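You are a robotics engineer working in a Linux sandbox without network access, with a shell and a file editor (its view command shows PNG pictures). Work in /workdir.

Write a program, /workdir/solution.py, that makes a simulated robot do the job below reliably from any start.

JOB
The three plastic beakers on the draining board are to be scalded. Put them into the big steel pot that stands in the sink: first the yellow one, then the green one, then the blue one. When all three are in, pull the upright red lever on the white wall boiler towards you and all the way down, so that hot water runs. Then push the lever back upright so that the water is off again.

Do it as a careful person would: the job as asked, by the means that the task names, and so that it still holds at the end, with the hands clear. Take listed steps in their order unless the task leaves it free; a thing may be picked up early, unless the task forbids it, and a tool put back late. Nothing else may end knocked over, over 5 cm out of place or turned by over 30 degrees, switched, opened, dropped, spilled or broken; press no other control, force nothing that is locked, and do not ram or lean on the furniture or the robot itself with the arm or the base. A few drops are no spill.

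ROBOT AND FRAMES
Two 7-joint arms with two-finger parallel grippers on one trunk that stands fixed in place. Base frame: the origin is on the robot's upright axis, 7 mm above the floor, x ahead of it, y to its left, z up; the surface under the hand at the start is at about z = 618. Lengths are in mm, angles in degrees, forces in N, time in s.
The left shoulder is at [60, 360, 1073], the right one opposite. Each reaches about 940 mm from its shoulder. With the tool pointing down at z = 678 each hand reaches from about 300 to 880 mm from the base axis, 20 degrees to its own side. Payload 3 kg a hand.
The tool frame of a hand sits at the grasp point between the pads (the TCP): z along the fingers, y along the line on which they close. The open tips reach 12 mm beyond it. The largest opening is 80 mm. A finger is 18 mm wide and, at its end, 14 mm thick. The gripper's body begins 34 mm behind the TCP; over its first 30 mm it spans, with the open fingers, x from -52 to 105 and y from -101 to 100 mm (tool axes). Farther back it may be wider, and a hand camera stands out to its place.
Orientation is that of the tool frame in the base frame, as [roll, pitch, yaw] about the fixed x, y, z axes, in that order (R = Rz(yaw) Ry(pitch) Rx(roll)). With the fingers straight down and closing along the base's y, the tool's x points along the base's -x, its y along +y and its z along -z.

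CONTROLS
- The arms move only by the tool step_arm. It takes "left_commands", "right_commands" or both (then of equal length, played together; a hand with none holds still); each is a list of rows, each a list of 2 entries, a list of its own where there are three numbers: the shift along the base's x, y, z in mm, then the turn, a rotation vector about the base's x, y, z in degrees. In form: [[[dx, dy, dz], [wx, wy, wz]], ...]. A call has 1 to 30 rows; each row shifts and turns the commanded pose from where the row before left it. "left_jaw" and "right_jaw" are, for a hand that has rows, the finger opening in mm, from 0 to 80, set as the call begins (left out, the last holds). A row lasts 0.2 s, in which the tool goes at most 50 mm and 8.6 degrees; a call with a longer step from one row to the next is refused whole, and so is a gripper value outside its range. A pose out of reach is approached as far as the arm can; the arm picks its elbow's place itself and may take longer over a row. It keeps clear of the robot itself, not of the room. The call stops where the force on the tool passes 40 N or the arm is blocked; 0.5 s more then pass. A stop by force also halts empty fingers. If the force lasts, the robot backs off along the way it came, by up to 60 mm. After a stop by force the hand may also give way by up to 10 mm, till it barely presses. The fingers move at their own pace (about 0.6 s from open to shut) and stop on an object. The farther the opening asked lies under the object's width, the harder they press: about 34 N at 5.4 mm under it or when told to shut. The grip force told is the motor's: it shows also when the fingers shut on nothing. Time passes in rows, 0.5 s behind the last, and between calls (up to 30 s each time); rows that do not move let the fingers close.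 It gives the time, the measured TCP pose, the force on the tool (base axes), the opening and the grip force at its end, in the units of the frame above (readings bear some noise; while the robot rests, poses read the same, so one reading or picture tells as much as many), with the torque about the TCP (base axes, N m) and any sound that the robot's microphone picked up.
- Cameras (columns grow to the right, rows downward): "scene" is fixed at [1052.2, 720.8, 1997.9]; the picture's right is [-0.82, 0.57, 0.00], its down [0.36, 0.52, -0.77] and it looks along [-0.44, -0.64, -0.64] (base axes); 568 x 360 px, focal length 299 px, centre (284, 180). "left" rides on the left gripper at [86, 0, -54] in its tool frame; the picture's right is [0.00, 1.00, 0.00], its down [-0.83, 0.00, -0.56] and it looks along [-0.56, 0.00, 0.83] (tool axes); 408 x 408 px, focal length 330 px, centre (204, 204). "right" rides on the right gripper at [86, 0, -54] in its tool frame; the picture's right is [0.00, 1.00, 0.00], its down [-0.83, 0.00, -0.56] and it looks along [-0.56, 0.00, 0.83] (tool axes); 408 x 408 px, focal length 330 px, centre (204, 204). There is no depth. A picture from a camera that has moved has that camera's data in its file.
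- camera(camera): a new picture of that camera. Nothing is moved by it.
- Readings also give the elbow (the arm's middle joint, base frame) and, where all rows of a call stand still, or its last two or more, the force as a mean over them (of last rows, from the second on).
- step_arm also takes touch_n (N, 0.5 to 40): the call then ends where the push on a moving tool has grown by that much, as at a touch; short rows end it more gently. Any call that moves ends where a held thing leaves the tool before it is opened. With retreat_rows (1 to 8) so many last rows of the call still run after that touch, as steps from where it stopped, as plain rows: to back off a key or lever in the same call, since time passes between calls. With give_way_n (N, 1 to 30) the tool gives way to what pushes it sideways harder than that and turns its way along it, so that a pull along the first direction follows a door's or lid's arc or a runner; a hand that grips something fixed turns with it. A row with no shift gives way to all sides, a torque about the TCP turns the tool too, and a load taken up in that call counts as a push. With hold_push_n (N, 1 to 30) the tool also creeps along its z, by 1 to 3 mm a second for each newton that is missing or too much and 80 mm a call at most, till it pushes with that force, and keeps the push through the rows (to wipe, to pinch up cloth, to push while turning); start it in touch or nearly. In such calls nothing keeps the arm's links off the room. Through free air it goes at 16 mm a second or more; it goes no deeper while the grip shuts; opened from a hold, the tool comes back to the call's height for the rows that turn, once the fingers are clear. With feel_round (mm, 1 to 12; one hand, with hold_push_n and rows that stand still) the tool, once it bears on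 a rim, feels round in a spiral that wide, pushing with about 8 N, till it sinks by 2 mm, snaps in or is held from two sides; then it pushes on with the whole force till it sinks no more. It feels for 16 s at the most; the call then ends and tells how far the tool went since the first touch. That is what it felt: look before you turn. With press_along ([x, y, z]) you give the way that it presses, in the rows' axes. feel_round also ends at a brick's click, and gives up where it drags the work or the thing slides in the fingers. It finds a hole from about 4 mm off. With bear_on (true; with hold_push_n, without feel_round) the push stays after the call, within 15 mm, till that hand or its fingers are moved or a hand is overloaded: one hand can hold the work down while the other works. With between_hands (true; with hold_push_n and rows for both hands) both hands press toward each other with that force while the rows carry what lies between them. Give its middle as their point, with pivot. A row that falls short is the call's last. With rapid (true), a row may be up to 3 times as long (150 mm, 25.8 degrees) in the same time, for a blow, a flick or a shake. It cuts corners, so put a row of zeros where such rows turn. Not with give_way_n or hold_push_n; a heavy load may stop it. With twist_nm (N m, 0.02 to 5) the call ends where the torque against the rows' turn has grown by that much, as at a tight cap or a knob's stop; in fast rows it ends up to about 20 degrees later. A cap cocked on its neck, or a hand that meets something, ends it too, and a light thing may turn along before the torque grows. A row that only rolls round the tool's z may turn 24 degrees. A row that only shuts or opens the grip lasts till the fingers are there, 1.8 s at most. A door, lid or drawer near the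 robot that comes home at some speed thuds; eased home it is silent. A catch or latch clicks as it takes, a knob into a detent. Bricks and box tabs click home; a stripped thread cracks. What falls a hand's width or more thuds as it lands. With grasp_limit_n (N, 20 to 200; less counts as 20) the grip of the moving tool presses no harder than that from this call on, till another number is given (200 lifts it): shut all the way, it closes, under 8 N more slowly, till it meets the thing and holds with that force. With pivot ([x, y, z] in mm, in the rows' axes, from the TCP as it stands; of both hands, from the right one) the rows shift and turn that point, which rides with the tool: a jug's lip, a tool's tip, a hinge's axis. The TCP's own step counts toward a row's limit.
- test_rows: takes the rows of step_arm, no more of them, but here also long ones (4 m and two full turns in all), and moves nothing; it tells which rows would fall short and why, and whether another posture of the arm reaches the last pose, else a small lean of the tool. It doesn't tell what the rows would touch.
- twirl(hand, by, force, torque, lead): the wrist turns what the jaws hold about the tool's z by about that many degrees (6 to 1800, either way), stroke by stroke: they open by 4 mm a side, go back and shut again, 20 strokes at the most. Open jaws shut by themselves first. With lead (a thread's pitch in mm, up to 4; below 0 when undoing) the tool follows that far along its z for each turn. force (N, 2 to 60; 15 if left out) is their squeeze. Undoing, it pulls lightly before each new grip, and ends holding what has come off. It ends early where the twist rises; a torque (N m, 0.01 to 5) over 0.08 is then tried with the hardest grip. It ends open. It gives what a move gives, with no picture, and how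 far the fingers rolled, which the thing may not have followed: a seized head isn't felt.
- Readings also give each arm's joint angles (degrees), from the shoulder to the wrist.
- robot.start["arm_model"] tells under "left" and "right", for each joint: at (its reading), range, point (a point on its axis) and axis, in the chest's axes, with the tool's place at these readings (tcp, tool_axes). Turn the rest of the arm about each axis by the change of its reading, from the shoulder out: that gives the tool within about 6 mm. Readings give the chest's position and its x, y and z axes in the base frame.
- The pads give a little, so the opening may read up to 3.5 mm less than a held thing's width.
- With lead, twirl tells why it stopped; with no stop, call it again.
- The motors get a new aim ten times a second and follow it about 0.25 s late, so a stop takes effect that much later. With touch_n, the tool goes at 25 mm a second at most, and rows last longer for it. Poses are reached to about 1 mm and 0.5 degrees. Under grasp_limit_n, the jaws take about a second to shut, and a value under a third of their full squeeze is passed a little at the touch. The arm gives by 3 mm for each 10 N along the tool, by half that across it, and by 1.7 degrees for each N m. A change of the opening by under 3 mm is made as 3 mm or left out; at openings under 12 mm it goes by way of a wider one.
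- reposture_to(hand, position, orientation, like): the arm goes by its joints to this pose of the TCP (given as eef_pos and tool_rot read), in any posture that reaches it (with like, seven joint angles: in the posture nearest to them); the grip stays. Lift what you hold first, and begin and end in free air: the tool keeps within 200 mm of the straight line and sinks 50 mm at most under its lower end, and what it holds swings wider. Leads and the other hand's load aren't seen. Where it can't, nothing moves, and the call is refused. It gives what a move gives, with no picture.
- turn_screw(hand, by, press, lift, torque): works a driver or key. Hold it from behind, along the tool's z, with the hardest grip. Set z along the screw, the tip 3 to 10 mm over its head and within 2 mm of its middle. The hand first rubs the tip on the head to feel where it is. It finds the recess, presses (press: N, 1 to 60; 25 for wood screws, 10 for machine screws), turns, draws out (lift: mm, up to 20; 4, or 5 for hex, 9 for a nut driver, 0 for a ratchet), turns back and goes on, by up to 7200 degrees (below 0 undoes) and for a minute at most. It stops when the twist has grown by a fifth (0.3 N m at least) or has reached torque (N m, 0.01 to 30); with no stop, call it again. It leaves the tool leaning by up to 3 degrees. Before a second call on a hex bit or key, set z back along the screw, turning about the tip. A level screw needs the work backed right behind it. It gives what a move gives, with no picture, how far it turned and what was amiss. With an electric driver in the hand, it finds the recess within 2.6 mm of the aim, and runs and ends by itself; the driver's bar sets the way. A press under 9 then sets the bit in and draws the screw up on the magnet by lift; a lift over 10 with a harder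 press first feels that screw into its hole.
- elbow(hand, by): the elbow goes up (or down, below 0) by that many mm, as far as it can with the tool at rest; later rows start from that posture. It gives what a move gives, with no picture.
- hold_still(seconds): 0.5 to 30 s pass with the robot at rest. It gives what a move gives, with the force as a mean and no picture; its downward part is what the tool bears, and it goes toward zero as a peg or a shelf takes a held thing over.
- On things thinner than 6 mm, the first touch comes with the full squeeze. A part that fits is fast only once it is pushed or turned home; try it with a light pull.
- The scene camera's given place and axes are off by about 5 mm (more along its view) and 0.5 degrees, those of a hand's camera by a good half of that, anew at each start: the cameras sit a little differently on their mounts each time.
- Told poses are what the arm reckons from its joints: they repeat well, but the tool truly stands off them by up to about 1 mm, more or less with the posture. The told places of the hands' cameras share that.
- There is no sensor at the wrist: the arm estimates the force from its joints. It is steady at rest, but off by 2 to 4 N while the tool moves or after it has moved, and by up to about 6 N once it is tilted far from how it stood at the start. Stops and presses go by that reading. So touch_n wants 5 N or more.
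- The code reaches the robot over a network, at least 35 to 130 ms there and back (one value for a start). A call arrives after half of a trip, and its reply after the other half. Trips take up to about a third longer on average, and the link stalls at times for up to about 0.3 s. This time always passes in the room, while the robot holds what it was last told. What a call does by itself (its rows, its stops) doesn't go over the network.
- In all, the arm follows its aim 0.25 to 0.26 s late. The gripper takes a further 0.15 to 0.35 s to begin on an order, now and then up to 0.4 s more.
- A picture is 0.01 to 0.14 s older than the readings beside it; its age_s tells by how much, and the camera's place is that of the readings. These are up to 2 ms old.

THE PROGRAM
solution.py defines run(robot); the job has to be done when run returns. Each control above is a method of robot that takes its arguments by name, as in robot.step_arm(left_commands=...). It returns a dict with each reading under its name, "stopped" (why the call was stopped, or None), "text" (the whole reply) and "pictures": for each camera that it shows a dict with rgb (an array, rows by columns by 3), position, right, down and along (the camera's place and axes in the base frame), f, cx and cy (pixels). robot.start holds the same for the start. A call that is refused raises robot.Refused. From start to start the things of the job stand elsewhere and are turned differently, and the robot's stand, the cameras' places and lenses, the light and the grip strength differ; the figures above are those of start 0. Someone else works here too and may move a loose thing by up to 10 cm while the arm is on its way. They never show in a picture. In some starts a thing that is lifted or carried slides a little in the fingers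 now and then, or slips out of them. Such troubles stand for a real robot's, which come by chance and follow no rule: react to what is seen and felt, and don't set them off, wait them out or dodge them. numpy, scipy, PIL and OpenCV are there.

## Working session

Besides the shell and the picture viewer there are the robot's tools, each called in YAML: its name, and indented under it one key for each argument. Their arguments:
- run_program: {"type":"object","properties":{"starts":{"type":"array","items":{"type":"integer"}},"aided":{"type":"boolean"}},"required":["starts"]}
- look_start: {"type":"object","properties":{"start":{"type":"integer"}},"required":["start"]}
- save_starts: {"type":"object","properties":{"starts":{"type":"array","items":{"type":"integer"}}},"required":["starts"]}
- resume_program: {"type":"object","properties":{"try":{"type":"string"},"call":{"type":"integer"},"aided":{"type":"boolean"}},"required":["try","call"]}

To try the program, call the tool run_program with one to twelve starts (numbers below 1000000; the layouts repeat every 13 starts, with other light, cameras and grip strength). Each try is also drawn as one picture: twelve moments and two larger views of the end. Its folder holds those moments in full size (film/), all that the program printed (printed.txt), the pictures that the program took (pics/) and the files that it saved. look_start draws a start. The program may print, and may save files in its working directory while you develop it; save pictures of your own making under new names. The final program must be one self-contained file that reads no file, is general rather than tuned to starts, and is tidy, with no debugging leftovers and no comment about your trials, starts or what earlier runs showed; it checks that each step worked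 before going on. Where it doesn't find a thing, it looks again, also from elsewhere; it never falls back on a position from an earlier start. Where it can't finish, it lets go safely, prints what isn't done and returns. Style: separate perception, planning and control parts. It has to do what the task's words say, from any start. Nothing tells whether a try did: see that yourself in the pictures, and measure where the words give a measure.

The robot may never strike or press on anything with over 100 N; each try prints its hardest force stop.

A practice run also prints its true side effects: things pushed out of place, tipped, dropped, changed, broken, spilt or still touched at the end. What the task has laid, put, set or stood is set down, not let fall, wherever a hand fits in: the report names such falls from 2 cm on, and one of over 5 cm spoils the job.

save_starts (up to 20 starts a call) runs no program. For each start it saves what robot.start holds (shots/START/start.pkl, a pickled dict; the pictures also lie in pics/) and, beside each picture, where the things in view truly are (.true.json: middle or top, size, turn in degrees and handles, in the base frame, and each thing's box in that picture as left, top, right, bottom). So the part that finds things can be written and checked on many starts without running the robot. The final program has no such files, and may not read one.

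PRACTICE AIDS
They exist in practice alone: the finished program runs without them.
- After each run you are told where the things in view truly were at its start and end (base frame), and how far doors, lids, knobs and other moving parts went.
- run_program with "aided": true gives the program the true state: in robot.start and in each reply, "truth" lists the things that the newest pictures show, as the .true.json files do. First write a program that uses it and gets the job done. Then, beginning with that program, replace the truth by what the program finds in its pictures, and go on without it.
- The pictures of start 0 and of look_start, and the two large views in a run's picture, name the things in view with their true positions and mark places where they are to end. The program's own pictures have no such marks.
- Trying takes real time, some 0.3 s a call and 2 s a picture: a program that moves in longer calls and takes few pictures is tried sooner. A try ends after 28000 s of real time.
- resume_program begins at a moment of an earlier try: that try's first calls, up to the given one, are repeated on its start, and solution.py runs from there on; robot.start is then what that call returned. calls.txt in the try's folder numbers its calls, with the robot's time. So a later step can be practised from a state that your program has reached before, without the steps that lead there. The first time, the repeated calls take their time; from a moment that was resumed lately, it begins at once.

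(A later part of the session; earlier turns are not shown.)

```bash
cd /workdir && cat src/50_control.py src/60_job.py
```

```text
# ======================================================================================
# Control
# ======================================================================================

FREE, CARRYING, NEAR, FEELING, CREEPING = 42.0, 30.0, 15.0, 5.0, 1.5      # speeds in mm a row
TURN_SPEED = 7.0                                                          # degrees a row
TOUCH = 7.0                                                               # N


class Trouble(Exception):
    """A step that can't be done as things stand."""


def eased_times(duration):
    """Row ends that cover a duration in steps of one at most, gently at both ends."""
    count = int(np.ceil(duration + (1 if duration > 1.5 else 0)))
    steps = np.ones(count)
    steps[[0, -1]] = 0.5
    return duration * np.r_[0, np.cumsum(steps)] / steps.sum()


def rows_along(positions, rots, speed):
    """The rows that lead through the poses, in as many calls as they need."""
    efforts = np.maximum(length(np.diff(positions, axis=0)) / speed,
                         length(turn_between(rots[:-1], rots[1:])) / min(TURN_SPEED, speed / 3))
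    clock = np.r_[0, np.cumsum(efforts + 1e-6)]
    parts = int(np.ceil(clock[-1] / 28))
    for part in range(parts):
        times = np.minimum(part * clock[-1] / parts + eased_times(clock[-1] / parts), clock[-1])
        places = np.stack([np.interp(times, clock, axis) for axis in positions.T], 1)
        turns = Slerp(clock, Rotation.from_matrix(rots))(times).as_matrix()
        yield np.stack([np.diff(places, axis=0), turn_between(turns[:-1], turns[1:])], 1).tolist()


class Hand:
    """Moves one hand, keeps its newest readings and takes its pictures."""

    def __init__(self, robot, name):
        self.robot, self.name = robot, name
        self.arm = Arm(robot.start, name)
        self._note(robot.start)
        self.first_view = View(robot.start["pictures"][name], (self.pos, self.rot), self.width)
        self._finger_views = []
        self.calibrate(self.first_view)

    def _note(self, reading):
        self.pos = np.array(reading[f"{self.name}_eef_pos"], float)
        self.rot = Rotation.from_euler("xyz", reading[f"{self.name}_tool_rot"], degrees=True).as_matrix()
        self.q = np.radians(reading[f"{self.name}_joint angles"])
        self.width = float(reading[f"{self.name}_gripper_width"])
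        self.force = np.array(reading[f"{self.name}_contact_force"], float)
        self.aim = self.pos, self.rot
        self.reading = reading  #DBG

    def calibrate(self, view):
        """Improve the camera's place with a picture of the empty fingers."""
        self._finger_views.append(view)
        self.mount_error = find_mount_error(self._finger_views)
        for seen in self._finger_views:
            seen.set_mount_error(self.mount_error)

    def look(self):
        picture = self.robot.camera(camera=self.name)["pictures"][self.name]
        view = View(picture, (self.pos, self.rot), self.width, self.mount_error)
        if self.width > 70 and len(self._finger_views) < 4:
            self.calibrate(view)
        keep(picture, self)  #DBG
        return view

    def _step(self, rows, **options):
        reading = self.robot.step_arm(**{f"{self.name}_commands": rows}, **options)
        self._note(reading)
        if reading["stopped"]: log("   stop:", reading["stopped"][:70], self.pos, self.force, self.width)  #DBG
        return reading["stopped"]

    def follow(self, positions, rots, speed, touch=None, loaded=False):
        """Lead the tool through the poses. Returns whether it came to their end.

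        Under a load the tool lags behind its aim, and the next move has to go on from the aim.
        """
        positions = np.r_[[self.aim[0]], positions]
        rots = np.r_[[self.aim[1]], np.broadcast_to(rots, (len(positions) - 1, 3, 3))]
        options = {"touch_n": float(touch)} if touch else {}
        if any(self._step(rows, **options) for rows in rows_along(positions, rots, speed)):
            return False
        if loaded:
            self.aim = positions[-1], rots[-1]
        return True

    def move(self, pos, rot=None, speed=NEAR, touch=None):
        return self.follow([pos], self.rot if rot is None else rot, speed, touch)

    def set_opening(self, opening):
        still = [[[0.0] * 3] * 2]
        for _ in range(3):
            before = self.width
            if abs(before - opening) < 1.5:
                break
            self._step(2 * still, **{f"{self.name}_jaw": float(opening)})
            if abs(self.width - before) < 0.5:
                break

    def set_elbow(self):
        """Bring the elbow to where the plans take it to be, with the tool at rest."""
        q, shortfall = self.arm.solve(self.pos[None], self.rot[None])
        if shortfall[0] > 0 or length(self.arm.balls(q[0]) - self.arm.balls(self.q)).max() < 15:
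            return
        was = np.degrees(self.q), self.pos  #DBG
        try:
            self._note(self.robot.reposture_to(
                hand=self.name, position=self.pos.tolist(), like=np.degrees(q[0]).tolist(),
                orientation=Rotation.from_matrix(self.rot).as_euler("xyz", degrees=True).tolist()))
        except self.robot.Refused as e:  #DBG
            log("   refused", e)  #DBG
            self._note(self.robot.elbow(hand=self.name, by=100))  #DBG
        except self.robot.Refused:
            self._note(self.robot.elbow(hand=self.name, by=100))
        log("   elbow", was[0], "want", np.degrees(q[0]), "got", np.degrees(self.q), self.pos - was[1])  #DBG

    @property
    def pinches(self):
        return 0.8 < self.width < 8


# ======================================================================================
# The job
# ======================================================================================

class Job:
    """The steps of the job, each checked before the next begins."""

    def __init__(self, robot):
        self.robot = robot
        self.hands = {name: Hand(robot, name) for name in HANDS}
        self.room = None
        self.worker = None              # the hand that reaches into the pot
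        self.busy = None                # the hand that is out of its rest
        self.hold = None                # of the beaker in the busy hand

    # ---- getting about

    def room_for(self, hand):
        """The room with the other arm where it is now."""
        other = next(h for h in self.hands.values() if h is not hand)
        return replace(self.room, other_arm=other.arm.keep_out(other.q))

    def use(self, hand):
        """Only one hand at a time leaves its rest."""
        if self.busy not in (None, hand):
            self.rest(self.busy)
        self.busy = hand

    def rest(self, hand):
        self.busy = hand
        self.travel(hand, plan_rest(hand.arm, self.room))
        self.busy = None

    def travel(self, hand, goal):
        """Go to a stance by a clear way."""
        self.use(hand)
        carried, speed, floor = finger_balls(hand.width), FREE, -np.inf
        if self.hold:
            carried, speed = np.r_[carried, beaker_balls(self.hold)], CARRYING
            floor = min(hand.pos[2], goal.pos[2]) - 10
        path = plan_path(hand.arm, self.room_for(hand), hand.q, hand.pos, goal, carried, floor)
        if path is None:
            log("   no path", hand.name, np.degrees(hand.q), np.degrees(goal.q))  #DBG
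            raise Trouble("there is no clear way for the arm")
        if not hand.follow(*path, speed) or length(hand.pos - goal.pos) > 12:
            raise Trouble("the arm was stopped on its way")
        hand.set_elbow()

    def travel_to_any(self, hand, goals):
        """Go to the first of the stances that there is a clear way to. Returns whether there was one."""
        self.use(hand)
        for goal in goals[:8]:
            if plan_path(hand.arm, self.room_for(hand), hand.q, hand.pos, goal, finger_balls(hand.width)):
                self.travel(hand, goal)
                return True
        return False

    def look_at(self, hand, target, distances, slopes, headings=None):
        """A list with the picture of the target, or an empty one if the hand can't get a view of it."""
        self.use(hand)
        if headings is None:
            headings = bearing(target - hand.arm.shoulder) + np.array([0, 25, -25, 50, -50, 80, -80])
        hand.set_opening(80)
        stances = plan_views(hand.arm, self.room_for(hand), hand.q, target, distances, slopes, headings)
        return [hand.look()] if self.travel_to_any(hand, stances) else []

    def scene_view(self):
        return View(self.robot.camera(camera="scene")["pictures"]["scene"])

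    def nearest_hand(self, point):
        return min(self.hands.values(), key=lambda hand: length(hand.arm.shoulder - point))

    # ---- finding things

    def find_the_workplace(self):
        """Find the pot and the sink, if need be by turning the hands' cameras round where they are."""
        views = [View(self.robot.start["pictures"]["scene"])] + [hand.first_view for hand in self.hands.values()]
        for spin in (45, -90, 130, None):
            found = find_pot_and_sink(views)
            sink = found and face_the_wall(views, found[1])
            if sink:
                break
            if spin is None:
                raise Trouble("the sink with the pot is not to be seen")
            for hand in self.hands.values():
                hand.move(hand.pos, turn(spin * UP) @ hand.rot, FREE)
                views.append(hand.look())
        beakers = {colour: find_beaker(views, colour, sink) for colour in ORDER}
        self.room = Room(sink, found[0], {colour: b for colour, b in beakers.items() if b})
        self.worker = self.nearest_hand(self.room.pot)
        log("first", self.worker.name, self.room.pot, sink, {c: b.foot for c, b in self.room.beakers.items()})  #DBG
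        for hand in self.hands.values():
            self.rest(hand)
        self.survey_sink()
        self.pot_home = self.room.pot

    def survey_sink(self):
        """Measure the pot and the sink from two sides."""
        rim, views = self.room.pot + POT_DEPTH * UP, []
        toward = bearing(rim - self.worker.arm.shoulder)
        for side in (-1, 1):
            views += self.look_at(self.worker, rim, (420, 370, 470), (52, 45, 60), toward + side * np.array([30, 15, 0]))
        pot = self.locate_pot(views, 4)
        sink = fit_sink(views, self.room.sink, pot[2] - POT_FLOOR)[0]
        for beaker in self.room.beakers.values():
            beaker.foot[2] = sink.origin[2]
        self.room = replace(self.room, sink=sink, pot=pot)
        log("survey", pot, sink)  #DBG

    def locate_pot(self, views, height_spread=0.3):
        for guess in pot_candidates(views, self.room.pot, (120, 120), 2) if views else []:
            pot, clarity, seen = fit_pot(views, guess, [4, 4, height_spread])
            log("   pot", pot, round(clarity, 2), round(seen, 2))  #DBG
            if clarity > 0.4 and seen > 0.25:
                return pot
        raise Trouble("the pot is not to be seen")

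    def look_into_pot(self, swerve=0):
        """Measure the pot and the beakers in it again. Returns the colours seen there."""
        rim = self.room.pot + POT_DEPTH * UP
        headings = bearing(rim - self.worker.arm.shoulder) + swerve + np.array([0, 25, -25, 50, -50])
        views = self.look_at(self.worker, rim - 40 * UP, (370, 330, 410), (68, 62, 55), headings)
        self.room.pot = self.locate_pot(views)
        views[0].hide_all_but(pot_outline(self.room.pot)[0])
        found = {colour: find_beaker(views, colour, self.room.sink, anywhere=True) for colour in ORDER}
        found = {colour: b for colour, b in found.items() if b and self.room.in_pot(b)}
        log("   in pot", {c: (b.foot - self.room.pot, b.upright) for c, b in found.items()})  #DBG
        self.room.beakers.update(found)
        return set(found)

    def look_for_beaker(self, colour):
        """Measure a beaker from near by: where it was last seen, else wherever it shows."""
        sink = self.room.sink

        def check(place, distances=(340, 400, 460, 540)):
            views = self.look_at(self.nearest_hand(place), place, distances, (52, 45, 60, 38))
            return views and find_beaker(views, colour, sink, anywhere=True)

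        def hints():
            yield self.room.beakers.get(colour)
            yield find_beaker([self.scene_view()], colour, sink, anywhere=True)
            for along in (350, 750, 0, 1000):
                yield check(sink.to_base([-140, along, 0]), (520, 460, 600))

        for hint in hints():
            beaker = hint and check(hint.middle)
            if beaker and length(beaker.middle - hint.middle) > 70:
                self.room.beakers[colour] = beaker
                beaker = check(beaker.middle)
            if beaker:
                log("found", colour, beaker.middle, beaker.upright)  #DBG
                self.room.beakers[colour] = beaker
                return beaker
        raise Trouble(f"the {colour} beaker is not to be seen")

    # ---- handling the beakers

    def pick_up(self, hand, colour, hold, like):
        """Take the beaker by its wall and lift it, following it if it has been moved."""
        self.use(hand)
        hand.set_opening(80)
        beaker = self.room.beakers[colour]
        for _ in range(4):
            grip = plan_grip(hand.arm, self.room_for(hand).without(colour), hold, beaker, like)
            if not grip:
                raise Trouble(f"the {colour} beaker is out of reach")
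            self.travel(hand, stance_at(hand.arm, grip.pos + approach_offset(grip.rot, beaker), grip.rot))
            seen = find_beaker([hand.look()], colour, self.room.sink, anywhere=not beaker.upright)
            if not seen:
                raise Trouble(f"the {colour} beaker is no longer where it was")
            shift = seen.mouth - beaker.mouth
            log("   near", hand.name, seen.middle, "shift", shift, np.degrees(hand.q))  #DBG
            beaker = self.room.beakers[colour] = seen
            if length(shift) < 8:
                break
        else:
            raise Trouble(f"the {colour} beaker doesn't keep still")
        ready = hand.pos + shift
        hand.set_opening(PICK_OPENING)
        if hand.follow([ready, grip.pos + shift], grip.rot, FEELING, TOUCH):
            hand.set_opening(0)
        if not hand.pinches:
            hand.set_opening(PICK_OPENING)
            hand.move(ready)
            raise Trouble(f"the fingers missed the {colour} beaker")
        self.hold = hold
        del self.room.beakers[colour]
        hand.move(hand.pos + LIFT * UP)
        log("   lifted", hand.width, hand.force)  #DBG

    def check_hold(self, hand, colour):
        """See how the beaker hangs in the fingers. Returns the picture without the beaker."""
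        view = hand.look()
        expected = Beaker(hand.pos + hand.rot @ self.hold.foot, hand.rot @ self.hold.axis)
        seen = fit_held_beaker(view, colour, expected) if hand.pinches else None
        if not seen:
            raise Trouble(f"the {colour} beaker has slipped out of the fingers")
        was = self.hold  #DBG
        self.hold = Beaker((seen.foot - hand.pos) @ hand.rot, seen.axis @ hand.rot)
        log("   hold", self.hold.foot - was.foot, np.degrees(self.hold.axis - was.axis), hand.width)  #DBG
        view.hide(beaker_outline(view, seen.foot[None], seen.axis)[0][0])
        return view

    def lower_and_let_go(self, hand, pos, rot, free_height, reach_below):
        """Go straight down to the pose and on till the beaker stands; open, and go up again."""
        start = pos + (hand.pos[2] - pos[2]) * UP
        arrived = (hand.follow([start, pos + free_height * UP], rot, NEAR)
                   and hand.move(pos + 6 * UP, rot, FEELING, TOUCH))
        if arrived:
            hand.move(pos - reach_below * UP, rot, CREEPING, TOUCH - 2)
        log("   down", hand.pos - pos, hand.force, hand.width)  #DBG
        down = hand.pos[2] < pos[2] + 12
        if down:
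            hand.set_opening(RELEASE_OPENING)
            self.hold = None
        hand.move(start, rot)
        if not down:
            raise Trouble("the beaker met something on its way down")

    def relay(self, colour, next_hold):
        """Stand the beaker beside the sink, with whichever hand reaches it."""
        if self.busy:
            self.rest(self.busy)
        arms = {name: hand.arm for name, hand in self.hands.items()}
        rooms = {name: self.room_for(hand).without(colour) for name, hand in self.hands.items()}
        plan = plan_relay(arms, rooms, self.room.beakers[colour], self.worker.name, next_hold)
        if not plan:
            raise Trouble(f"the {colour} beaker is out of reach")
        hand, hold, spot = self.hands[plan[0]], *plan[1:]
        log("relay", hand.name, hold, spot.foot)  #DBG
        self.pick_up(hand, colour, hold, hand.arm.rest)
        put = plan_grip(hand.arm, rooms[hand.name], hold, spot, hand.q)
        self.travel(hand, stance_at(hand.arm, put.pos + LIFT * UP, put.rot))
        self.check_hold(hand, colour)
        put = plan_grip(hand.arm, rooms[hand.name], self.hold, spot, hand.q) or put
        self.travel(hand, stance_at(hand.arm, put.pos + LIFT * UP, put.rot))
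        self.lower_and_let_go(hand, put.pos, put.rot, 25, 6)
        self.room.beakers[colour] = spot

    def stand_in_pot(self, colour, plan):
        """Carry the held beaker over the pot and set it down as planned."""
        hand = self.worker
        self.travel(hand, plan_hover(hand.arm, self.room_for(hand), plan[0], self.hold))
        self.room.pot = self.locate_pot([self.check_hold(hand, colour)])
        room = self.room_for(hand)
        plan, cost = polish_set_downs(hand.arm, room, plan, self.hold)
        if cost > ROOMY:
            plan, cost = min((plan, cost), plan_set_downs(hand.arm, room, len(plan), self.hold), key=lambda p: p[1])
        down = SetDowns(hand.arm, room, plan[:1], self.hold)
        log("   plan", round(cost, 1), plan[0], "gap", down.gap, np.degrees(down.q[0]))  #DBG
        self.travel(hand, plan_hover(hand.arm, room, plan[0], self.hold))
        self.lower_and_let_go(hand, down.pos[0], down.rot[0], 115, min(5, down.gap[0]))
        self.room.beakers[colour] = Beaker(down.feet[0])

    def plan_places(self, colour):
        """Set-downs for this beaker and the ones after it."""
        count = len(ORDER) - ORDER.index(colour)
        return plan_set_downs(self.worker.arm, self.room.without(colour), count)

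    def put_into_pot(self, colour):
        trouble = None
        for _ in range(5):
            try:
                beaker = self.look_for_beaker(colour)
                if self.room.in_pot(beaker):
                    return
                plan, cost = self.plan_places(colour)
                log("plan", round(cost, 1), plan[0])  #DBG
                arm, room = self.worker.arm, self.room.without(colour)
                hold, like = pinch_hold(*plan[0, 6:]), SetDowns(arm, room, plan[:1]).q[0]
                if not (beaker.upright and plan_grip(arm, room, hold, beaker, like)):
                    self.relay(colour, hold)
                self.pick_up(self.worker, colour, hold, like)
                self.stand_in_pot(colour, plan)
                if colour in self.look_into_pot():
                    return
            except Trouble as error:
                log("TROUBLE", error)  #DBG
                trouble = error
                if self.hold and self.busy.pinches:
                    raise
                self.hold = None
        raise trouble or Trouble(f"the {colour} beaker doesn't show in the pot")

    # ---- the lever

    def look_at_lever(self, hand, guess, spread):
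        target, views = guess.pivot + 30 * UP, []
        for swerves in ((30, 20, 10, 45), (-30, -20, -10, -45), (0, 10, -10)):
            views += self.look_at(hand, target, (230, 280, 330), (5, 20, 35), guess.heading + np.array(swerves))
            lever = len(views) > 1 and fit_lever(views, guess, spread)
            if lever:
                log("lever", lever)  #DBG
                return lever
        raise Trouble("the red lever is not to be seen")

    def swing_lever(self, hand, lever, rot, end):
        """Lead the pinched lever to one end of its travel and feel for the stop there."""
        def arc(first, last):
            return lever.pivot + LEVER_GRIP * lever.direction(np.linspace(first, last, 12)[1:])

        start = lever.angle_of(hand.aim[0])
        way = np.sign(end - start)
        hand.follow(arc(start, end - 6 * way), rot, FEELING, loaded=True)
        log("   lever", lever.angle_of(hand.aim[0]), lever.angle_of(hand.pos), hand.force, hand.width, truth(hand, "boiler tap", "now"))  #DBG
        for angle in end + way * np.arange(-3, 18, 1.5):
            before = lever.angle_of(hand.pos)
            free = hand.follow(arc(lever.angle_of(hand.aim[0]), angle), rot, FEELING, loaded=True)
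            if not free or way * (lever.angle_of(hand.pos) - before) < 0.4:
                break
        log("   lever", angle, lever.angle_of(hand.pos), hand.force, hand.width, truth(hand, "boiler tap", "now"))  #DBG

    def run_the_water(self):
        sink = self.room.sink
        guess = Lever(sink.to_base(TAP_IN_SINK), sink.heading, 0.0)
        hand = self.nearest_hand(guess.pivot)
        lever = self.look_at_lever(hand, guess, 10)
        grip = plan_lever_grip(hand.arm, self.room_for(hand), lever)
        if not grip:
            raise Trouble("the red lever is out of reach")
        ready = grip.pos - LEVER_APPROACH * grip.rot[:, 2]
        self.travel(hand, stance_at(hand.arm, ready, grip.rot))
        hand.set_opening(LEVER_OPENING)
        hand.move(grip.pos, grip.rot, FEELING, TOUCH)
        hand.set_opening(0)
        self.swing_lever(hand, lever, grip.rot, LEVER_TRAVEL)
        self.swing_lever(hand, lever, grip.rot, 0)
        hand.set_opening(LEVER_OPENING)
        hand.move(ready)
        self.look_at_lever(hand, lever, 2)
        self.rest(hand)


def run(robot):
    job = Job(robot)
    try:
        job.find_the_workplace()
        for colour in ORDER:
            job.put_into_pot(colour)
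        job.run_the_water()
    except Trouble as error:
        print("Not done:", error)
    print("." * 0 + "\n" * 3000)  #DBG
```

```bash
cd /workdir && ls runs/022_start0 runs/022_start0/* runs/021_start14 && cat dev/base.py dev/mk_lift.sh dev/build.sh dev/lib.py dev/ed.py && cat solution.py | head -60 && grep -v '^$' runs/021_start14/printed.txt | head -60
```

```text
runs/022_start0/calls.txt
runs/022_start0/film.png
runs/022_start0/printed.txt
runs/022_start0/solution.py

runs/021_start14:
calls.txt
film
film.png
pics
printed.txt
solution.py
v01.pkl
v02.pkl
v03.pkl
v04.pkl
v05.pkl
v06.pkl
v07.pkl
v08.pkl
v09.pkl
v10.pkl
v11.pkl
v12.pkl
v13.pkl
v14.pkl
v15.pkl
v16.pkl
v17.pkl
v18.pkl
v19.pkl
v20.pkl

runs/022_start0:
calls.txt
film
film.png
pics
printed.txt
solution.py

runs/022_start0/film:
00_79s.png
01_84s.png
02_84s.png
03_90s.png
04_95s.png
05_103s.png
06_103s.png
07_110s.png
08_116s.png
09_123s.png
10_123s.png
11_129s.png

runs/022_start0/pics:
072_right.json
072_right.png
076_right.json
076_right.png
079_right.json
079_right.png
082_right.json
082_right.png
086_right.json
086_right.png
089_right.json
089_right.png
092_right.json
092_right.png
096_right.json
096_right.png
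099_right.json
099_right.png
102_right.json
102_right.png
import numpy as np
from scipy.spatial.transform import Rotation as Rot
CAM=np.array([86.,0,-54]);CA=np.degrees(np.arctan2(.5607,.828))
def tool(yaw,tilt,spin=0):
    return Rot.from_euler('ZYZ',[yaw,-tilt,spin],degrees=True).as_matrix()@np.diag([-1.,1,-1])
def view(c,t):
    c=np.array(c,float);d=np.array(t)-c
    R=tool(np.degrees(np.arctan2(d[1],d[0])),np.degrees(np.arctan2(np.hypot(d[0],d[1]),-d[2]))-CA)
    return c-R@CAM,R
class B:
    def __init__(s,r): s.r=r;s.s=r.start
    def pose(s,h): return np.array(s.s[h+'_eef_pos']),Rot.from_euler('xyz',s.s[h+'_tool_rot'],degrees=True).as_matrix()
    def go(s,h,p,R=None,v=45,w=8,jaw=None,quiet=False,**k):
        p0,R0=s.pose(h)
        if R is None:R=R0
        d=np.array(p)-p0;r=Rot.from_matrix(R@R0.T).as_rotvec(degrees=True)
        n=int(max(1,np.ceil(np.linalg.norm(d)/v),np.ceil(np.linalg.norm(r)/w)))
        rows=[[(d/n).tolist(),(r/n).tolist()]]*n
        if jaw is not None:k[h+'_jaw']=jaw
        for i in range(0,n,30):
            s.s=s.r.step_arm(**{h+'_commands':rows[i:i+30]},**k)
            if s.s['stopped']:break
        if not quiet:s.say(h)
    def say(s,h): print(s.s['t'],h,s.s[h+'_eef_pos'],s.s[h+'_joint angles'],s.s[h+'_contact_force'],s.s[h+'_gripper_width'],s.s[h+'_grip_force'],s.s['stopped'],list(s.s['pictures']))
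cp dev/base.py solution.py; cat >> solution.py <<EOF
def run(robot):
    b=B(robot);R=tool(180,0)
    def tr(tag):
        print(tag,[(x['centre'],x.get('own_corners',[0,0,x.get('tilt')])[2]) for x in b.s['truth'] if 'scrap' in x['name'] or (x['name']=='beaker' and abs(x['centre'][1])<100)])
    for i,(x,z) in enumerate(($1)):
        b.go('right',(x,-40,z),R,v=8,quiet=1);tr((x,z))
        robot.camera(camera='left')
EOF
#!/bin/bash
cd /workdir
if [ "$1" = final ]; then cat src/*.py | grep -v '#DBG' > solution.py; else cat src/*.py > solution.py; fi
cat src/*.py > dev/S1.py
python -c "import ast;ast.parse(open('/workdir/solution.py').read())" && wc -l solution.py
import json,pickle,numpy as np,cv2
from PIL import Image
def load(s):
    d=pickle.load(open(f'/workdir/shots/{s}/start.pkl','rb'))
    t=json.load(open(f'/workdir/shots/{s}/pics/000_scene.true.json'))['things']
    return d,t
REF={'stock pot':(0,0,0),'boiler tap':(-19.6,80.5,828.6),'wiper paper roll':(41.7,658.8,363),'pot sink mixer spout':(250.3,29,519.7)}
def frame(t):
    A=[];B=[]
    for x in t:
        if x['name'] in REF: A.append(REF[x['name']]);B.append(x.get('pivot',x.get('centre',x.get('top'))))
    b=[x['centre'] for x in t if x['name']=='beaker']
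    if len(b)>=2 and abs(np.linalg.norm(np.subtract(b[0],b[1]))-126.5)<3:
        A+=[(-199.6,203.3,310.7),(-220,328,310.8)];B+=b[:2]
    A=np.array(A,float);B=np.array(B,float);a=A-A.mean(0);b=B-B.mean(0)
    yaw=np.arctan2((a[:,0]*b[:,1]-a[:,1]*b[:,0]).sum(),(a[:,:2]*b[:,:2]).sum())
    c,s=np.cos(yaw),np.sin(yaw);R=np.array([[c,-s,0],[s,c,0],[0,0,1]])
    return B.mean(0)-R@A.mean(0),R,yaw
def proj(p,P):
    P=np.atleast_2d(P)-np.array(p['position'])
    z=P@np.array(p['along'])
    return np.stack([p['cx']+p['f']*(P@np.array(p['right']))/z,p['cy']+p['f']*(P@np.array(p['down']))/z],-1)
def ray(p,u,v):
    d=np.array(p['along'])+(u-p['cx'])/p['f']*np.array(p['right'])+(v-p['cy'])/p['f']*np.array(p['down'])
    return d/np.linalg.norm(d)
def onz(p,u,v,z):
    d=ray(p,u,v);o=np.array(p['position']);return o+d*(z-o[2])/d[2]
def tri(obs):
    A=np.zeros((3,3));b=np.zeros(3)
    for o,d in obs:
        M=np.eye(3)-np.outer(d,d);A+=M;b+=M@o
    return np.linalg.solve(A,b)
def loadpic(path):
    p=json.load(open(path[:-4]+'.json'));p={k:(np.array(v) if isinstance(v,list) else v) for k,v in p.items()}
    p['rgb']=np.array(Image.open(path).convert('RGB'));return p
def ortho(p,o,ex,ey,xr,yr,res=1.0):
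    xs=np.arange(xr[0],xr[1],res);ys=np.arange(yr[0],yr[1],res)
    X,Y=np.meshgrid(xs,ys);P=o+X[...,None]*ex+Y[...,None]*ey
    uv=proj(p,P.reshape(-1,3)).reshape(*X.shape,2).astype(np.float32)-0.5
    return cv2.remap(p['rgb'],uv[...,0],uv[...,1],cv2.INTER_CUBIC)
def grid(p,o,ex,ey,xr,yr,res,step,gain=1):
    im=ortho(p,np.array(o,float),np.array(ex,float),np.array(ey,float),xr,yr,res)
    im=np.ascontiguousarray((255*np.clip(im/255.,0,1)**(1/gain)).astype(np.uint8));ov=im.copy()
    for k in range(int(np.ceil(xr[0]/step))*step,xr[1],step):
        x=int((k-xr[0])/res);cv2.line(ov,(x,0),(x,9999),(0,255,0) if k else (255,0,0),1)
    for k in range(int(np.ceil(yr[0]/step))*step,yr[1],step):
        y=int((k-yr[0])/res);cv2.line(ov,(0,y),(9999,y),(0,255,0) if k else (255,0,0),1)
    im=cv2.addWeighted(im,.65,ov,.35,0)
    for k in range(int(np.ceil(xr[0]/step))*step,xr[1],step): cv2.putText(im,str(k),(int((k-xr[0])/res)-8,10),0,.35,(255,0,255))
    for k in range(int(np.ceil(yr[0]/step))*step,yr[1],step): cv2.putText(im,str(k),(0,int((k-yr[0])/res)+4),0,.35,(255,0,255))
    return im
STANDS=[11,51,14,8,15,24,3,16,5,9,4,0,6,84,12,1,10,23,2,82,26,27]
def true_room(S,s):
    d,t=load(s);o,R,yaw=frame(t)
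    sink=S.Sink(o+R@[18.5,-66.5,260.4],np.degrees(yaw))
    bs=[x for x in t if x['name']=='beaker']
    room=S.Room(sink,o+R@[-2,4.5,0],{c:S.Beaker(np.array([*b['centre'][:2],sink.origin[2]])) for c,b in zip(S.ORDER,bs)})
    return d,room
def sub(path,old,new):
    s=open(path).read();assert s.count(old)==1,(s.count(old),old);open(path,'w').write(s.replace(old,new))
def between(path,a,b,new):
    s=open(path).read();assert s.count(a)==1,(s.count(a),a);i=s.index(a);j=s.index(b,i) if b else len(s);open(path,'w').write(s[:i]+new+s[j:])
import numpy as np
from scipy.spatial.transform import Rotation as Rot
CAM=np.array([86.,0,-54]);CA=np.degrees(np.arctan2(.5607,.828))
def tool(yaw,tilt,spin=0):
    return Rot.from_euler('ZYZ',[yaw,-tilt,spin],degrees=True).as_matrix()@np.diag([-1.,1,-1])
def view(c,t):
    c=np.array(c,float);d=np.array(t)-c
    R=tool(np.degrees(np.arctan2(d[1],d[0])),np.degrees(np.arctan2(np.hypot(d[0],d[1]),-d[2]))-CA)
    return c-R@CAM,R
class B:
    def __init__(s,r): s.r=r;s.s=r.start
    def pose(s,h): return np.array(s.s[h+'_eef_pos']),Rot.from_euler('xyz',s.s[h+'_tool_rot'],degrees=True).as_matrix()
    def go(s,h,p,R=None,v=45,w=8,jaw=None,quiet=False,**k):
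        p0,R0=s.pose(h)
        if R is None:R=R0
        d=np.array(p)-p0;r=Rot.from_matrix(R@R0.T).as_rotvec(degrees=True)
        n=int(max(1,np.ceil(np.linalg.norm(d)/v),np.ceil(np.linalg.norm(r)/w)))
        rows=[[(d/n).tolist(),(r/n).tolist()]]*n
        if jaw is not None:k[h+'_jaw']=jaw
        for i in range(0,n,30):
            s.s=s.r.step_arm(**{h+'_commands':rows[i:i+30]},**k)
            if s.s['stopped']:break
        if not quiet:s.say(h)
    def say(s,h): print(s.s['t'],h,s.s[h+'_eef_pos'],s.s[h+'_joint angles'],s.s[h+'_contact_force'],s.s[h+'_gripper_width'],s.s[h+'_grip_force'],s.s['stopped'],list(s.s['pictures']))
def run(robot):
    b=B(robot);R=tool(180,0)
    def tr(tag):
        print(tag,[(x['centre'],x.get('own_corners',[0,0,x.get('tilt')])[2]) for x in b.s['truth'] if 'scrap' in x['name'] or (x['name']=='beaker' and abs(x['centre'][1])<100)])
    for i,(x,z) in enumerate(((725,940),(712,970),(700,1000),(700,1020),(700,1035),(700,1050),(700,1065),(700,1080),(700,1100),(700,1130))):
        b.go('right',(x,-40,z),R,v=8,quiet=1);tr((x,z))
        robot.camera(camera='left')
first right [ 507.8 -633.1  630.1] Sink(origin=array([ 486.9, -711.6,  890.6]), heading=-41.10272868855179) {'yellow': array([ 485. , -355.9,  890.6]), 'green': array([ 550.9, -241.6,  890.6]), 'blue': array([900.6,  26.4, 890.6])}
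   elbow [ -7.3 -36.4  -7.9 118.3  -4.9  97.7   5.4] want [-19.9 -35.9   0.  118.3  -0.2  97.5  -0.1] got [-20.2 -35.8   0.2 118.2  -0.1  97.6  -0.4] [0.  0.3 0.2]
   elbow [ -7.9 -36.4  -7.6 118.2  -4.5  97.8   5.4] want [-20.1 -35.9   0.  118.3  -0.   97.5   0. ] got [-20.2 -35.9   0.1 118.2   0.   97.6  -0.1] [-0.2 -0.4  0.1]
   elbow [-29.  -32.2  10.  144.8   3.3  63.9  39.9] want [-17.9 -31.7   0.1 144.9  -2.7  63.8  45. ] got [-18.1 -31.7   0.3 144.9  -2.6  63.8  44.8] [-0.1  0.3  0.1]
   elbow [-13.7 -35.8 -27.5 144.3 -14.7  65.7 -29.9] want [-45.  -31.5  -0.1 144.7   2.9  64.  -44.9] got [-45.8 -31.6   0.6 144.7   3.4  64.  -45.2] [-0.2  0.   0. ]
   pot [ 502.5 -629.1  643.4] 0.73 2.0
survey [ 502.5 -629.1  643.4] Sink(origin=array([ 471.7, -699.9,  903.9]), heading=-40.37434235083884)
   elbow [-30.9 -54.4  21.6 145.9  18.8  82.8 -19.7] want [  0.7 -49.7   0.  146.8  -0.   78.9   0.1] got [  0.6 -49.8   0.  146.9   0.1  78.8  -0.1] [-0.2 -0.1 -0.2]
found yellow [ 481.9 -350.7  954.2] True
plan 0.4 [  1.5 -57.5 -49.6  -0.8  -0.2  -0.9   1.   13.5]
   elbow [-20.6 -15.9  27.6 137.3  -7.9  58.6  80.3] want [  8.4 -14.   -0.1 137.  -16.3  60.1  86.9] got [  7.4 -14.1   0.9 137.1 -16.1  59.8  86.5] [-0.3  0.  -0.3]
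   near right [ 483.4 -348.   954.2] shift [1.5 2.8 0. ] [  7.4 -14.1   0.9 137.1 -16.1  59.8  86.5]
   lifted 4.4 [-0.3 -0.7 -0.9]
   hold [ 2.9  0.5 -4.7] [-2.5 -0.5  0.7] 4.4
   pot [ 501.  -630.5  643.3] 0.81 0.3
   plan 0.4 [ -0.1 -58.6 -52.3   0.2   0.3  -0.8   1.   11.8] gap [12.9] [-30.9  39.2  -6.9 123.4 -52.8   6.4  68.5]
   stop: stopped in row 3 (right hand): the force on the tool changed by as muc [ 526.6 -670.7  735.2] [-1.   0.1  1.3] 4.4
   down [ 0.2 -0.4  6.3] [-1.   0.1  1.3] 4.4
   elbow [ -6.1 -10.  -24.3 127.   -3.7  74.3   2.9] want [-31.6  -9.1   0.  127.1   0.1  74.2  -0.4] got [-30.6  -9.1  -0.9 127.    0.   74.3  -0.2] [0.2 0.  0.2]
   pot [ 502.5 -629.7  643.2] 0.74 1.0
   in pot {'yellow': (array([  1.5, -64.6,   0.3]), True)}
   elbow [ -6.9 -35.7  16.3 136.7  10.   74.4  -9.1] want [ 13.7 -34.    0.  136.9  -0.2  73.4   0.3] got [ 13.1 -34.1   0.6 137.1   0.2  73.2   0.1] [ 0.1  0.6 -0.2]
found green [ 549.7 -243.1  954.2] True
plan 0.2 [48.7  9.  56.7  0.1 -0.1 -1.8  1.   8.1]
   elbow [  33.   -13.4  -23.1  135.7    4.4   55.3 -112.3] want [   8.9  -12.3    0.1  135.6   10.7   55.9 -117.2] got [   9.2  -12.4   -0.2  135.5   10.6   56.1 -116.9] [-0.2  0.   0.5]
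   near right [ 550.9 -243.9  954.2] shift [ 1.2 -0.8  0. ] [   9.2  -12.4   -0.2  135.5   10.6   56.1 -116.9]
   lifted 5.5 [-0.8 -0.6 -0.7]
   hold [1.3 1.4 1.8] [-0.7 -0.8  0.2] 5.5
   pot [ 502.7 -631.7  643.1] 0.8 0.34
   plan 0.2 [48.8 10.5 59.5  0.  -0.  -2.1  1.   6. ] gap [15.4] [ -26.3   34.9    1.   129.2   38.4   12.4 -122.3]
   stop: stopped in row 9 (right hand): the force on the tool changed by as muc [ 524.3 -604.6  733.9] [-1.7 -0.2  1.7] 5.5
   down [-0.1  0.5 -0.4] [-1.7 -0.2  1.7] 5.5
   pot [ 502.5 -629.5  643. ] 0.74 1.0
   in pot {'yellow': (array([  1.9, -63.6,   0.4]), True), 'green': (array([49.5, 11.9,  0.4]), True)}
   elbow [-14.9 -35.8  -3.1 118.1  -1.7  97.7   2.4] want [-19.8 -35.7  -0.  118.1   0.1  97.7   0.2] got [-19.7 -35.7  -0.1 118.2   0.1  97.6   0.3] [0.2 0.  0. ]
   elbow [  7.6  35.7  22.9  59.7 -14.2  76.3   5.9] want [21.7 33.9  0.  60.2  0.1 75.2  0.1] got [21.  33.5  1.  60.9 -0.6 74.8  0.5] [-0.8  0.2  0.1]
found blue [896.1  26.7 954.2] True
plan 0.1 [-50.6   5.4 129.9   0.    0.   -2.8  -1.   10.4]
   elbow [  3.5 -37.4 -14.7 117.8  -8.8  98.7  10.5] want [-20.1 -35.7  -0.  118.1   0.2  97.7  -0.1] got [-20.1 -35.7   0.  118.1   0.1  97.8  -0.1] [-0.2 -0.1 -0.5]
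relay left Beaker(foot=array([-64.8,  24.3,  64.8]), axis=array([ 0.7,  0.1, -0.7])) [ 507.1 -295.5  903.9]
   elbow [   7.2   47.2   19.4   68.6  -48.4   27.5 -129.1] want [  20.3   45.1   -0.3   70.8  -26.5   22.2 -139.2] got [  19.2   45.     1.3   70.8  -28.3   22.3 -138.3] [-0.3  0.5  0.2]
TROUBLE the blue beaker is no longer where it was
   elbow [ 30.2  33.2 -13.1  62.    7.9  74.6  -2.9] want [21.8 32.6  0.  62.2  0.1 74.2  0.3] got [21.8 32.7  0.1 62.1  0.  74.3  0.3] [-0.4 -0.7  0. ]
found blue [896.   26.6 954.2] True
plan 0.1 [-50.6   5.4 129.9   0.    0.   -2.8  -1.   10.4]
   elbow [  3.  -37.5 -14.3 118.1  -8.7  98.2  10.3] want [-20.1 -35.8  -0.  118.4   0.1  97.3   0. ] got [-20.1 -35.7   0.1 118.3   0.   97.3   0. ] [-0.1  0.1 -0.2]
relay left Beaker(foot=array([-64.8,  24.3,  64.8]), axis=array([ 0.7,  0.1, -0.7])) [ 507.1 -295.5  903.9]
   elbow [   7.2   47.2   19.3   68.7  -48.5   27.2 -128.5] want [  20.2   45.2   -0.3   70.8  -26.6   21.8 -138.7] got [  19.3   45.2    1.1   70.8  -28.4   21.9 -137.3] [0.1 0.1 0.3]
TROUBLE the blue beaker is no longer where it was
   elbow [ 29.9  33.  -12.9  62.3   8.   74.4  -3.5] want [21.7 32.5  0.  62.4  0.3 74.1 -0.2] got [21.8 32.5 -0.2 62.3  0.4 74.1 -0.4] [ 0.3  0.2 -0.1]
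found blue [895.7  26.5 954.2] True
plan 0.1 [-50.6   5.4 129.9   0.    0.   -2.8  -1.   10.4]
   elbow [  3.2 -37.7 -14.6 118.1  -8.6  98.4  10.3] want [-20.3 -35.9  -0.  118.3   0.4  97.5  -0.2] got [-20.1 -35.9  -0.1 118.3   0.2  97.6  -0.1] [-0.1 -0.5 -0.2]
relay left Beaker(foot=array([-64.8,  24.3,  64.8]), axis=array([ 0.7,  0.1, -0.7])) [ 507.1 -295.5  903.9]
   elbow [   7.2   47.1   19.3   68.9  -48.6   27.2 -128.7] want [  20.2   45.    -0.3   71.   -27.    21.9 -138.6] got [  19.1   45.     1.3   70.8  -28.7   22.3 -138.1] [-0.2  0.   0.2]
TROUBLE the blue beaker is no longer where it was
   elbow [ 30.1  33.  -13.   62.4   7.8  74.3  -3. ] want [21.7 32.4  0.  62.5  0.  74.1  0.3] got [23.4 32.6 -2.6 62.3  1.6 74.1 -0.5] [ 0.3 -0.2 -0.1]
found blue [895.9  26.6 954.2] True
plan 0.1 [-50.6   5.4 129.9   0.    0.   -2.8  -1.   10.4]
   elbow [  2.9 -37.6 -14.2 118.   -8.8  98.6  10.2] want [-20.  -35.8   0.  118.2  -0.1  97.6  -0. ] got [-20.1 -35.8   0.1 118.2  -0.1  97.7  -0.1] [ 0.5 -0.2 -0.4]
```

View /workdir/start0/pics/000_scene.png

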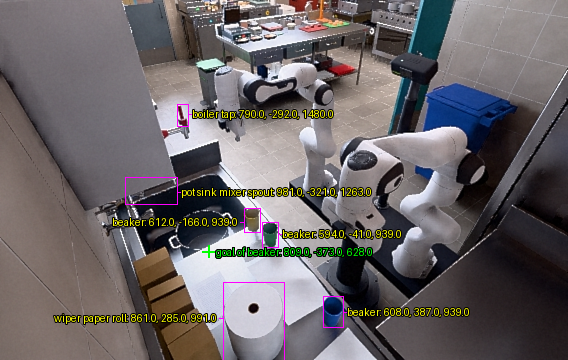

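```bash
cd /workdir && cat dev/mont.py; ls runs/009_start0/pics runs/023_start0/pics runs/024_start0/pics runs/021_start15/pics; cat runs/022_start0/printed.txt | head -60; cat runs/024_start0/printed.txt; cat runs/023_start0/printed.txt
```

```text
import sys,numpy as np,os
from PIL import Image,ImageDraw
out,cols,scale=sys.argv[1],int(sys.argv[2]),float(sys.argv[3])
ims=[]
for f in sys.argv[4:]:
    im=Image.open(f).convert('RGB')
    if im.size==(408,408): im=im.rotate(180)
    im=im.resize((int(im.width*scale),int(im.height*scale)),Image.LANCZOS)
    ImageDraw.Draw(im).text((2,im.height-12),f.replace('runs/','').replace('pics/','')[:-4],fill=(255,0,255));ims.append(im)
w=max(i.width for i in ims);h=max(i.height for i in ims)
M=Image.new('RGB',(w*cols,h*((len(ims)+cols-1)//cols)))
for i,im in enumerate(ims):M.paste(im,(i%cols*w,i//cols*h))
M.save(out)
runs/009_start0/pics:
000_left.json
000_left.png
000_right.json
000_right.png
000_scene.json
000_scene.png
008_right.json
008_right.png
010_right.json
010_right.png
011_scene.json
011_scene.png
014_right.json
014_right.png
017_right.json
017_right.png
020_right.json
020_right.png
022_right.json
022_right.png
032_right.json
032_right.png
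046_right.json
046_right.png
050_right.json
050_right.png
053_right.json
053_right.png
063_right.json
063_right.png
077_right.json
077_right.png
083_left.json
083_left.png
088_left.json
088_left.png
097_left.json
097_left.png
109_right.json
109_right.png
118_right.json
118_right.png
131_right.json
131_right.png
133_right.json
133_right.png
135_right.json
135_right.png
168_right.json
168_right.png
170_right.json
170_right.png

runs/021_start15/pics:
000_left.json
000_left.png
000_right.json
000_right.png
000_scene.json
000_scene.png
008_right.json
008_right.png
012_right.json
012_right.png
016_right.json
016_right.png
020_right.json
020_right.png
022_right.json
022_right.png
033_right.json
033_right.png
047_right.json
047_right.png
051_right.json
051_right.png
055_right.json
055_right.png
065_right.json
065_right.png
077_right.json
077_right.png
080_right.json
080_right.png
083_right.json
083_right.png
093_right.json
093_right.png
104_right.json
104_right.png
106_right.json
106_right.png
110_right.json
110_right.png
141_right.json
141_right.png
145_right.json
145_right.png

runs/023_start0/pics:
052_right.json
052_right.png
062_left.json
062_left.png
066_left.json
066_left.png
069_left.json
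069_left.png
073_left.json
073_left.png
076_left.json
076_left.png
079_left.json
079_left.png
083_left.json
083_left.png
086_left.json
086_left.png
090_left.json
090_left.png

runs/024_start0/pics:
067_left.json
067_left.png
069_left.json
069_left.png
071_left.json
071_left.png
073_left.json
073_left.png
076_left.json
076_left.png
078_left.json
078_left.png
080_left.json
080_left.png
082_left.json
082_left.png
084_left.json
084_left.png
087_left.json
087_left.png
(-20, (5, 0, 35)) 5.5 [0.9, 0.3, -1.1] [-2.0, 0.7, 11.9] [([585.0, -40.0, 962.0], []), ([687.0, -39.0, 903.0], [[631.0, -37.0, 935.0]])]
(-45, (12, 0, 55)) 5.5 [0.2, 1.0, -1.1] [-2.1, 0.3, 11.6] [([581.0, -40.0, 962.0], []), ([691.0, -39.0, 909.0], [[642.0, -57.0, 937.0]])]
(-70, (15, 0, 62)) 5.5 [-2.0, 0.1, 0.7] [-0.7, -0.6, 12.1] [([583.0, -40.0, 947.0], []), ([691.0, -34.0, 908.0], [[640.0, -46.0, 941.0]])]
(-70, (7, 0, 67)) 5.5 [-0.9, 0.0, 0.0] [-1.2, -0.4, 11.9] [([575.0, -40.0, 950.0], []), ([688.0, -37.0, 904.0], [[634.0, -50.0, 934.0]])]
(-70, (-1, 0, 72)) 5.5 [1.2, 0.7, -0.6] [-2.9, -0.1, 12.2] [([567.0, -40.0, 957.0], []), ([684.0, -38.0, 901.0], [[628.0, -44.0, 928.0]])]
(-70, (-9, 0, 77)) 5.5 [4.2, 0.5, -1.7] [-4.8, 0.1, 12.6] [([560.0, -40.0, 962.0], []), ([681.0, -36.0, 900.0], [[618.0, -34.0, 922.0]])]
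(-70, (-17, 0, 82)) 5.5 [4.0, -0.3, -1.0] [-6.1, 0.0, 12.7] [([551.0, -40.0, 967.0], []), ([675.0, -35.0, 901.0], [[612.0, -34.0, 922.0]])]
(-70, (-25, 0, 87)) 5.5 [6.0, -0.5, -3.4] [-7.2, -0.1, 13.0] [([544.0, -41.0, 971.0], []), ([671.0, -35.0, 902.0], [[607.0, -34.0, 923.0]])]
(-70, (-33, 0, 92)) 5.5 [7.1, -0.2, -3.1] [-8.7, -0.1, 13.1] [([535.0, -40.0, 976.0], []), ([668.0, -35.0, 902.0], [[601.0, -34.0, 925.0]])]
(-70, (-41, 0, 97)) 5.5 [-2.2, 0.8, 0.7] [-1.9, -0.4, 11.4] [([523.0, -40.0, 982.0], []), ([670.0, -29.0, 893.0], [[604.0, -22.0, 890.0]])]
(725, 940) [([595.0, -41.0, 939.0], 0), ([681.0, -42.0, 926.0], [616.0, -22.0, 909.0])]
(712, 970) [([595.0, -41.0, 939.0], 0), ([674.0, -41.0, 952.0], [614.0, -17.0, 931.0])]
(700, 1000) [([595.0, -41.0, 939.0], 0), ([667.0, -39.0, 980.0], [612.0, -10.0, 958.0])]
(700, 1020) [([595.0, -41.0, 939.0], 0), ([668.0, -38.0, 1001.0], [614.0, -10.0, 980.0])]
(700, 1035) [([595.0, -41.0, 939.0], 0), ([669.0, -38.0, 1015.0], [615.0, -5.0, 995.0])]
(700, 1050) [([598.0, -41.0, 939.0], 0), ([670.0, -40.0, 1028.0], [619.0, -16.0, 1001.0])]
(700, 1065) [([627.0, -42.0, 939.0], 2), ([679.0, -42.0, 1039.0], [638.0, -35.0, 1012.0])]
(700, 1080) [([653.0, -42.0, 945.0], 21), ([681.0, -43.0, 1054.0], [641.0, -35.0, 1025.0])]
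(700, 1100) [([655.0, -45.0, 920.0], 85), ([677.0, -42.0, 1074.0], [630.0, -37.0, 1047.0])]
(700, 1130) [([655.0, -46.0, 919.0], 86), ([676.0, -43.0, 1105.0], [627.0, -39.0, 1079.0])]
pinch 2.2 [1.7, 0.9, -0.2] [([594.0, -41.0, 939.0], 0), ([686.0, -42.0, 898.0], [620.0, -31.0, 898.0])]
(715, 960) 2.2 [1.7, 0.4, -2.3] [([594.0, -41.0, 939.0], 0), ([676.0, -39.0, 942.0], [612.0, -18.0, 924.0])]
(680, 1000) 2.2 [0.4, 1.0, -0.6] [([594.0, -41.0, 939.0], 0), ([652.0, -34.0, 977.0], [595.0, -9.0, 956.0])]
(650, 1020) 2.2 [1.2, 1.3, -0.4] [([594.0, -41.0, 939.0], 0), ([635.0, -34.0, 997.0], [590.0, -8.0, 969.0])]
(635, 1040) 2.2 [1.4, 1.3, -2.0] [([594.0, -41.0, 939.0], 0), ([622.0, -35.0, 1018.0], [584.0, -7.0, 981.0])]
(628, 1060) 2.2 [1.0, 0.4, -1.6] [([589.0, -42.0, 941.0], 6), ([616.0, -37.0, 1035.0], [579.0, -13.0, 996.0])]
(625, 1085) 2.2 [0.1, 1.0, -1.6] [([600.0, -38.0, 920.0], 86), ([604.0, -39.0, 1059.0], [556.0, -27.0, 1026.0])]
(625, 1110) 2.2 [0.0, 1.9, -0.7] [([600.0, -37.0, 919.0], 86), ([604.0, -39.0, 1084.0], [556.0, -27.0, 1050.0])]
(625, 1140) 2.2 [0.6, 1.9, -0.6] [([600.0, -37.0, 919.0], 86), ([604.0, -39.0, 1115.0], [556.0, -28.0, 1082.0])]
```

View /workdir/runs/022_start0/film.png

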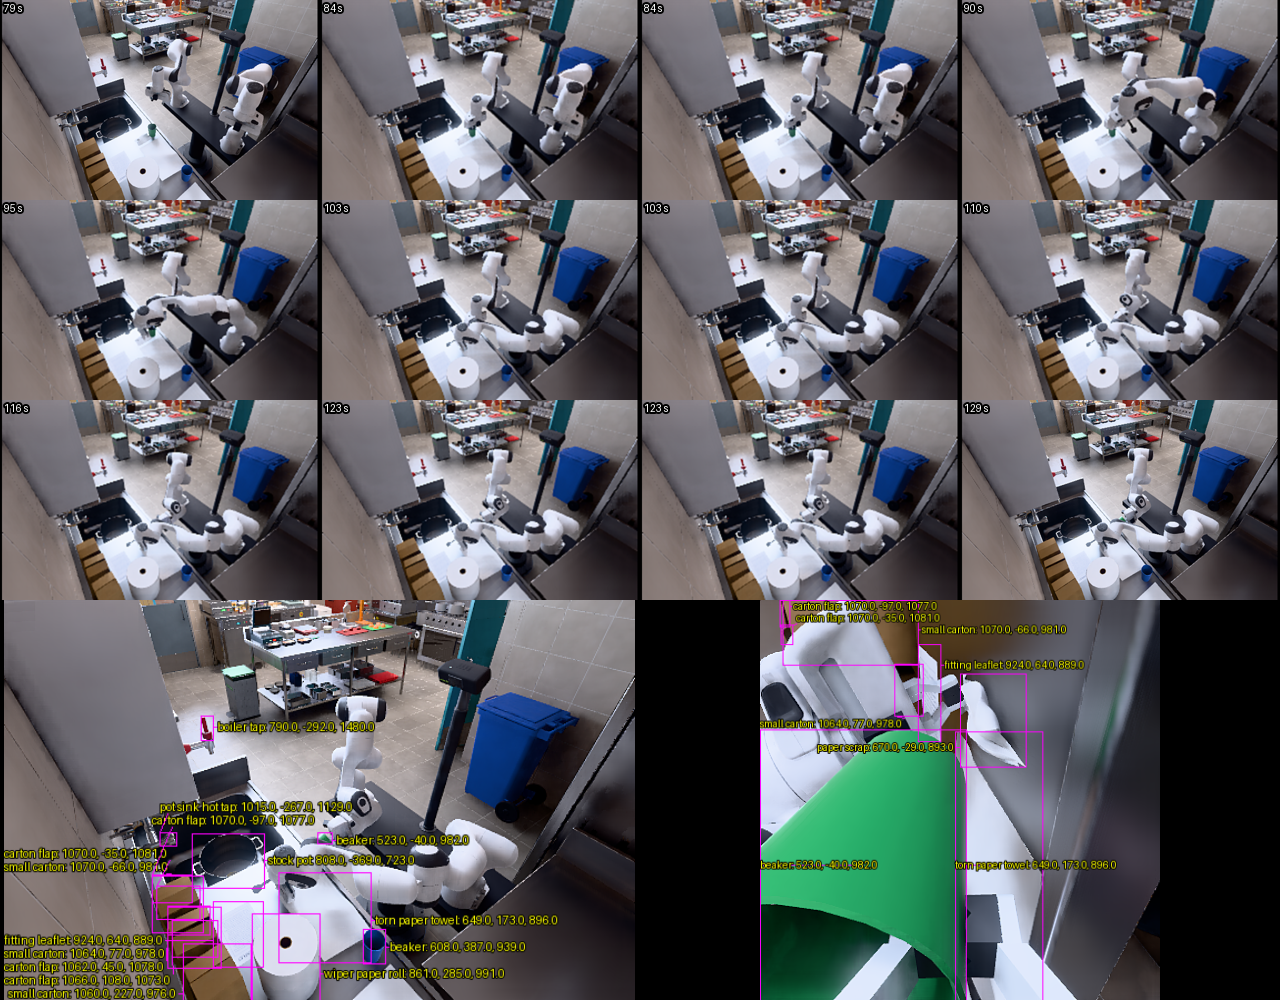

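```bash
cd /workdir && python dev/mont.py /tmp/m.png 4 0.9 runs/009_start0/pics/046_right.png runs/009_start0/pics/050_right.png runs/009_start0/pics/053_right.png runs/009_start0/pics/063_right.png runs/024_start0/pics/067_left.png runs/024_start0/pics/071_left.png runs/024_start0/pics/078_left.png runs/024_start0/pics/082_left.png runs/021_start15/pics/051_right.png runs/021_start15/pics/055_right.png runs/021_start15/pics/065_right.png runs/023_start0/pics/052_right.png
```

```text
(no output)
```

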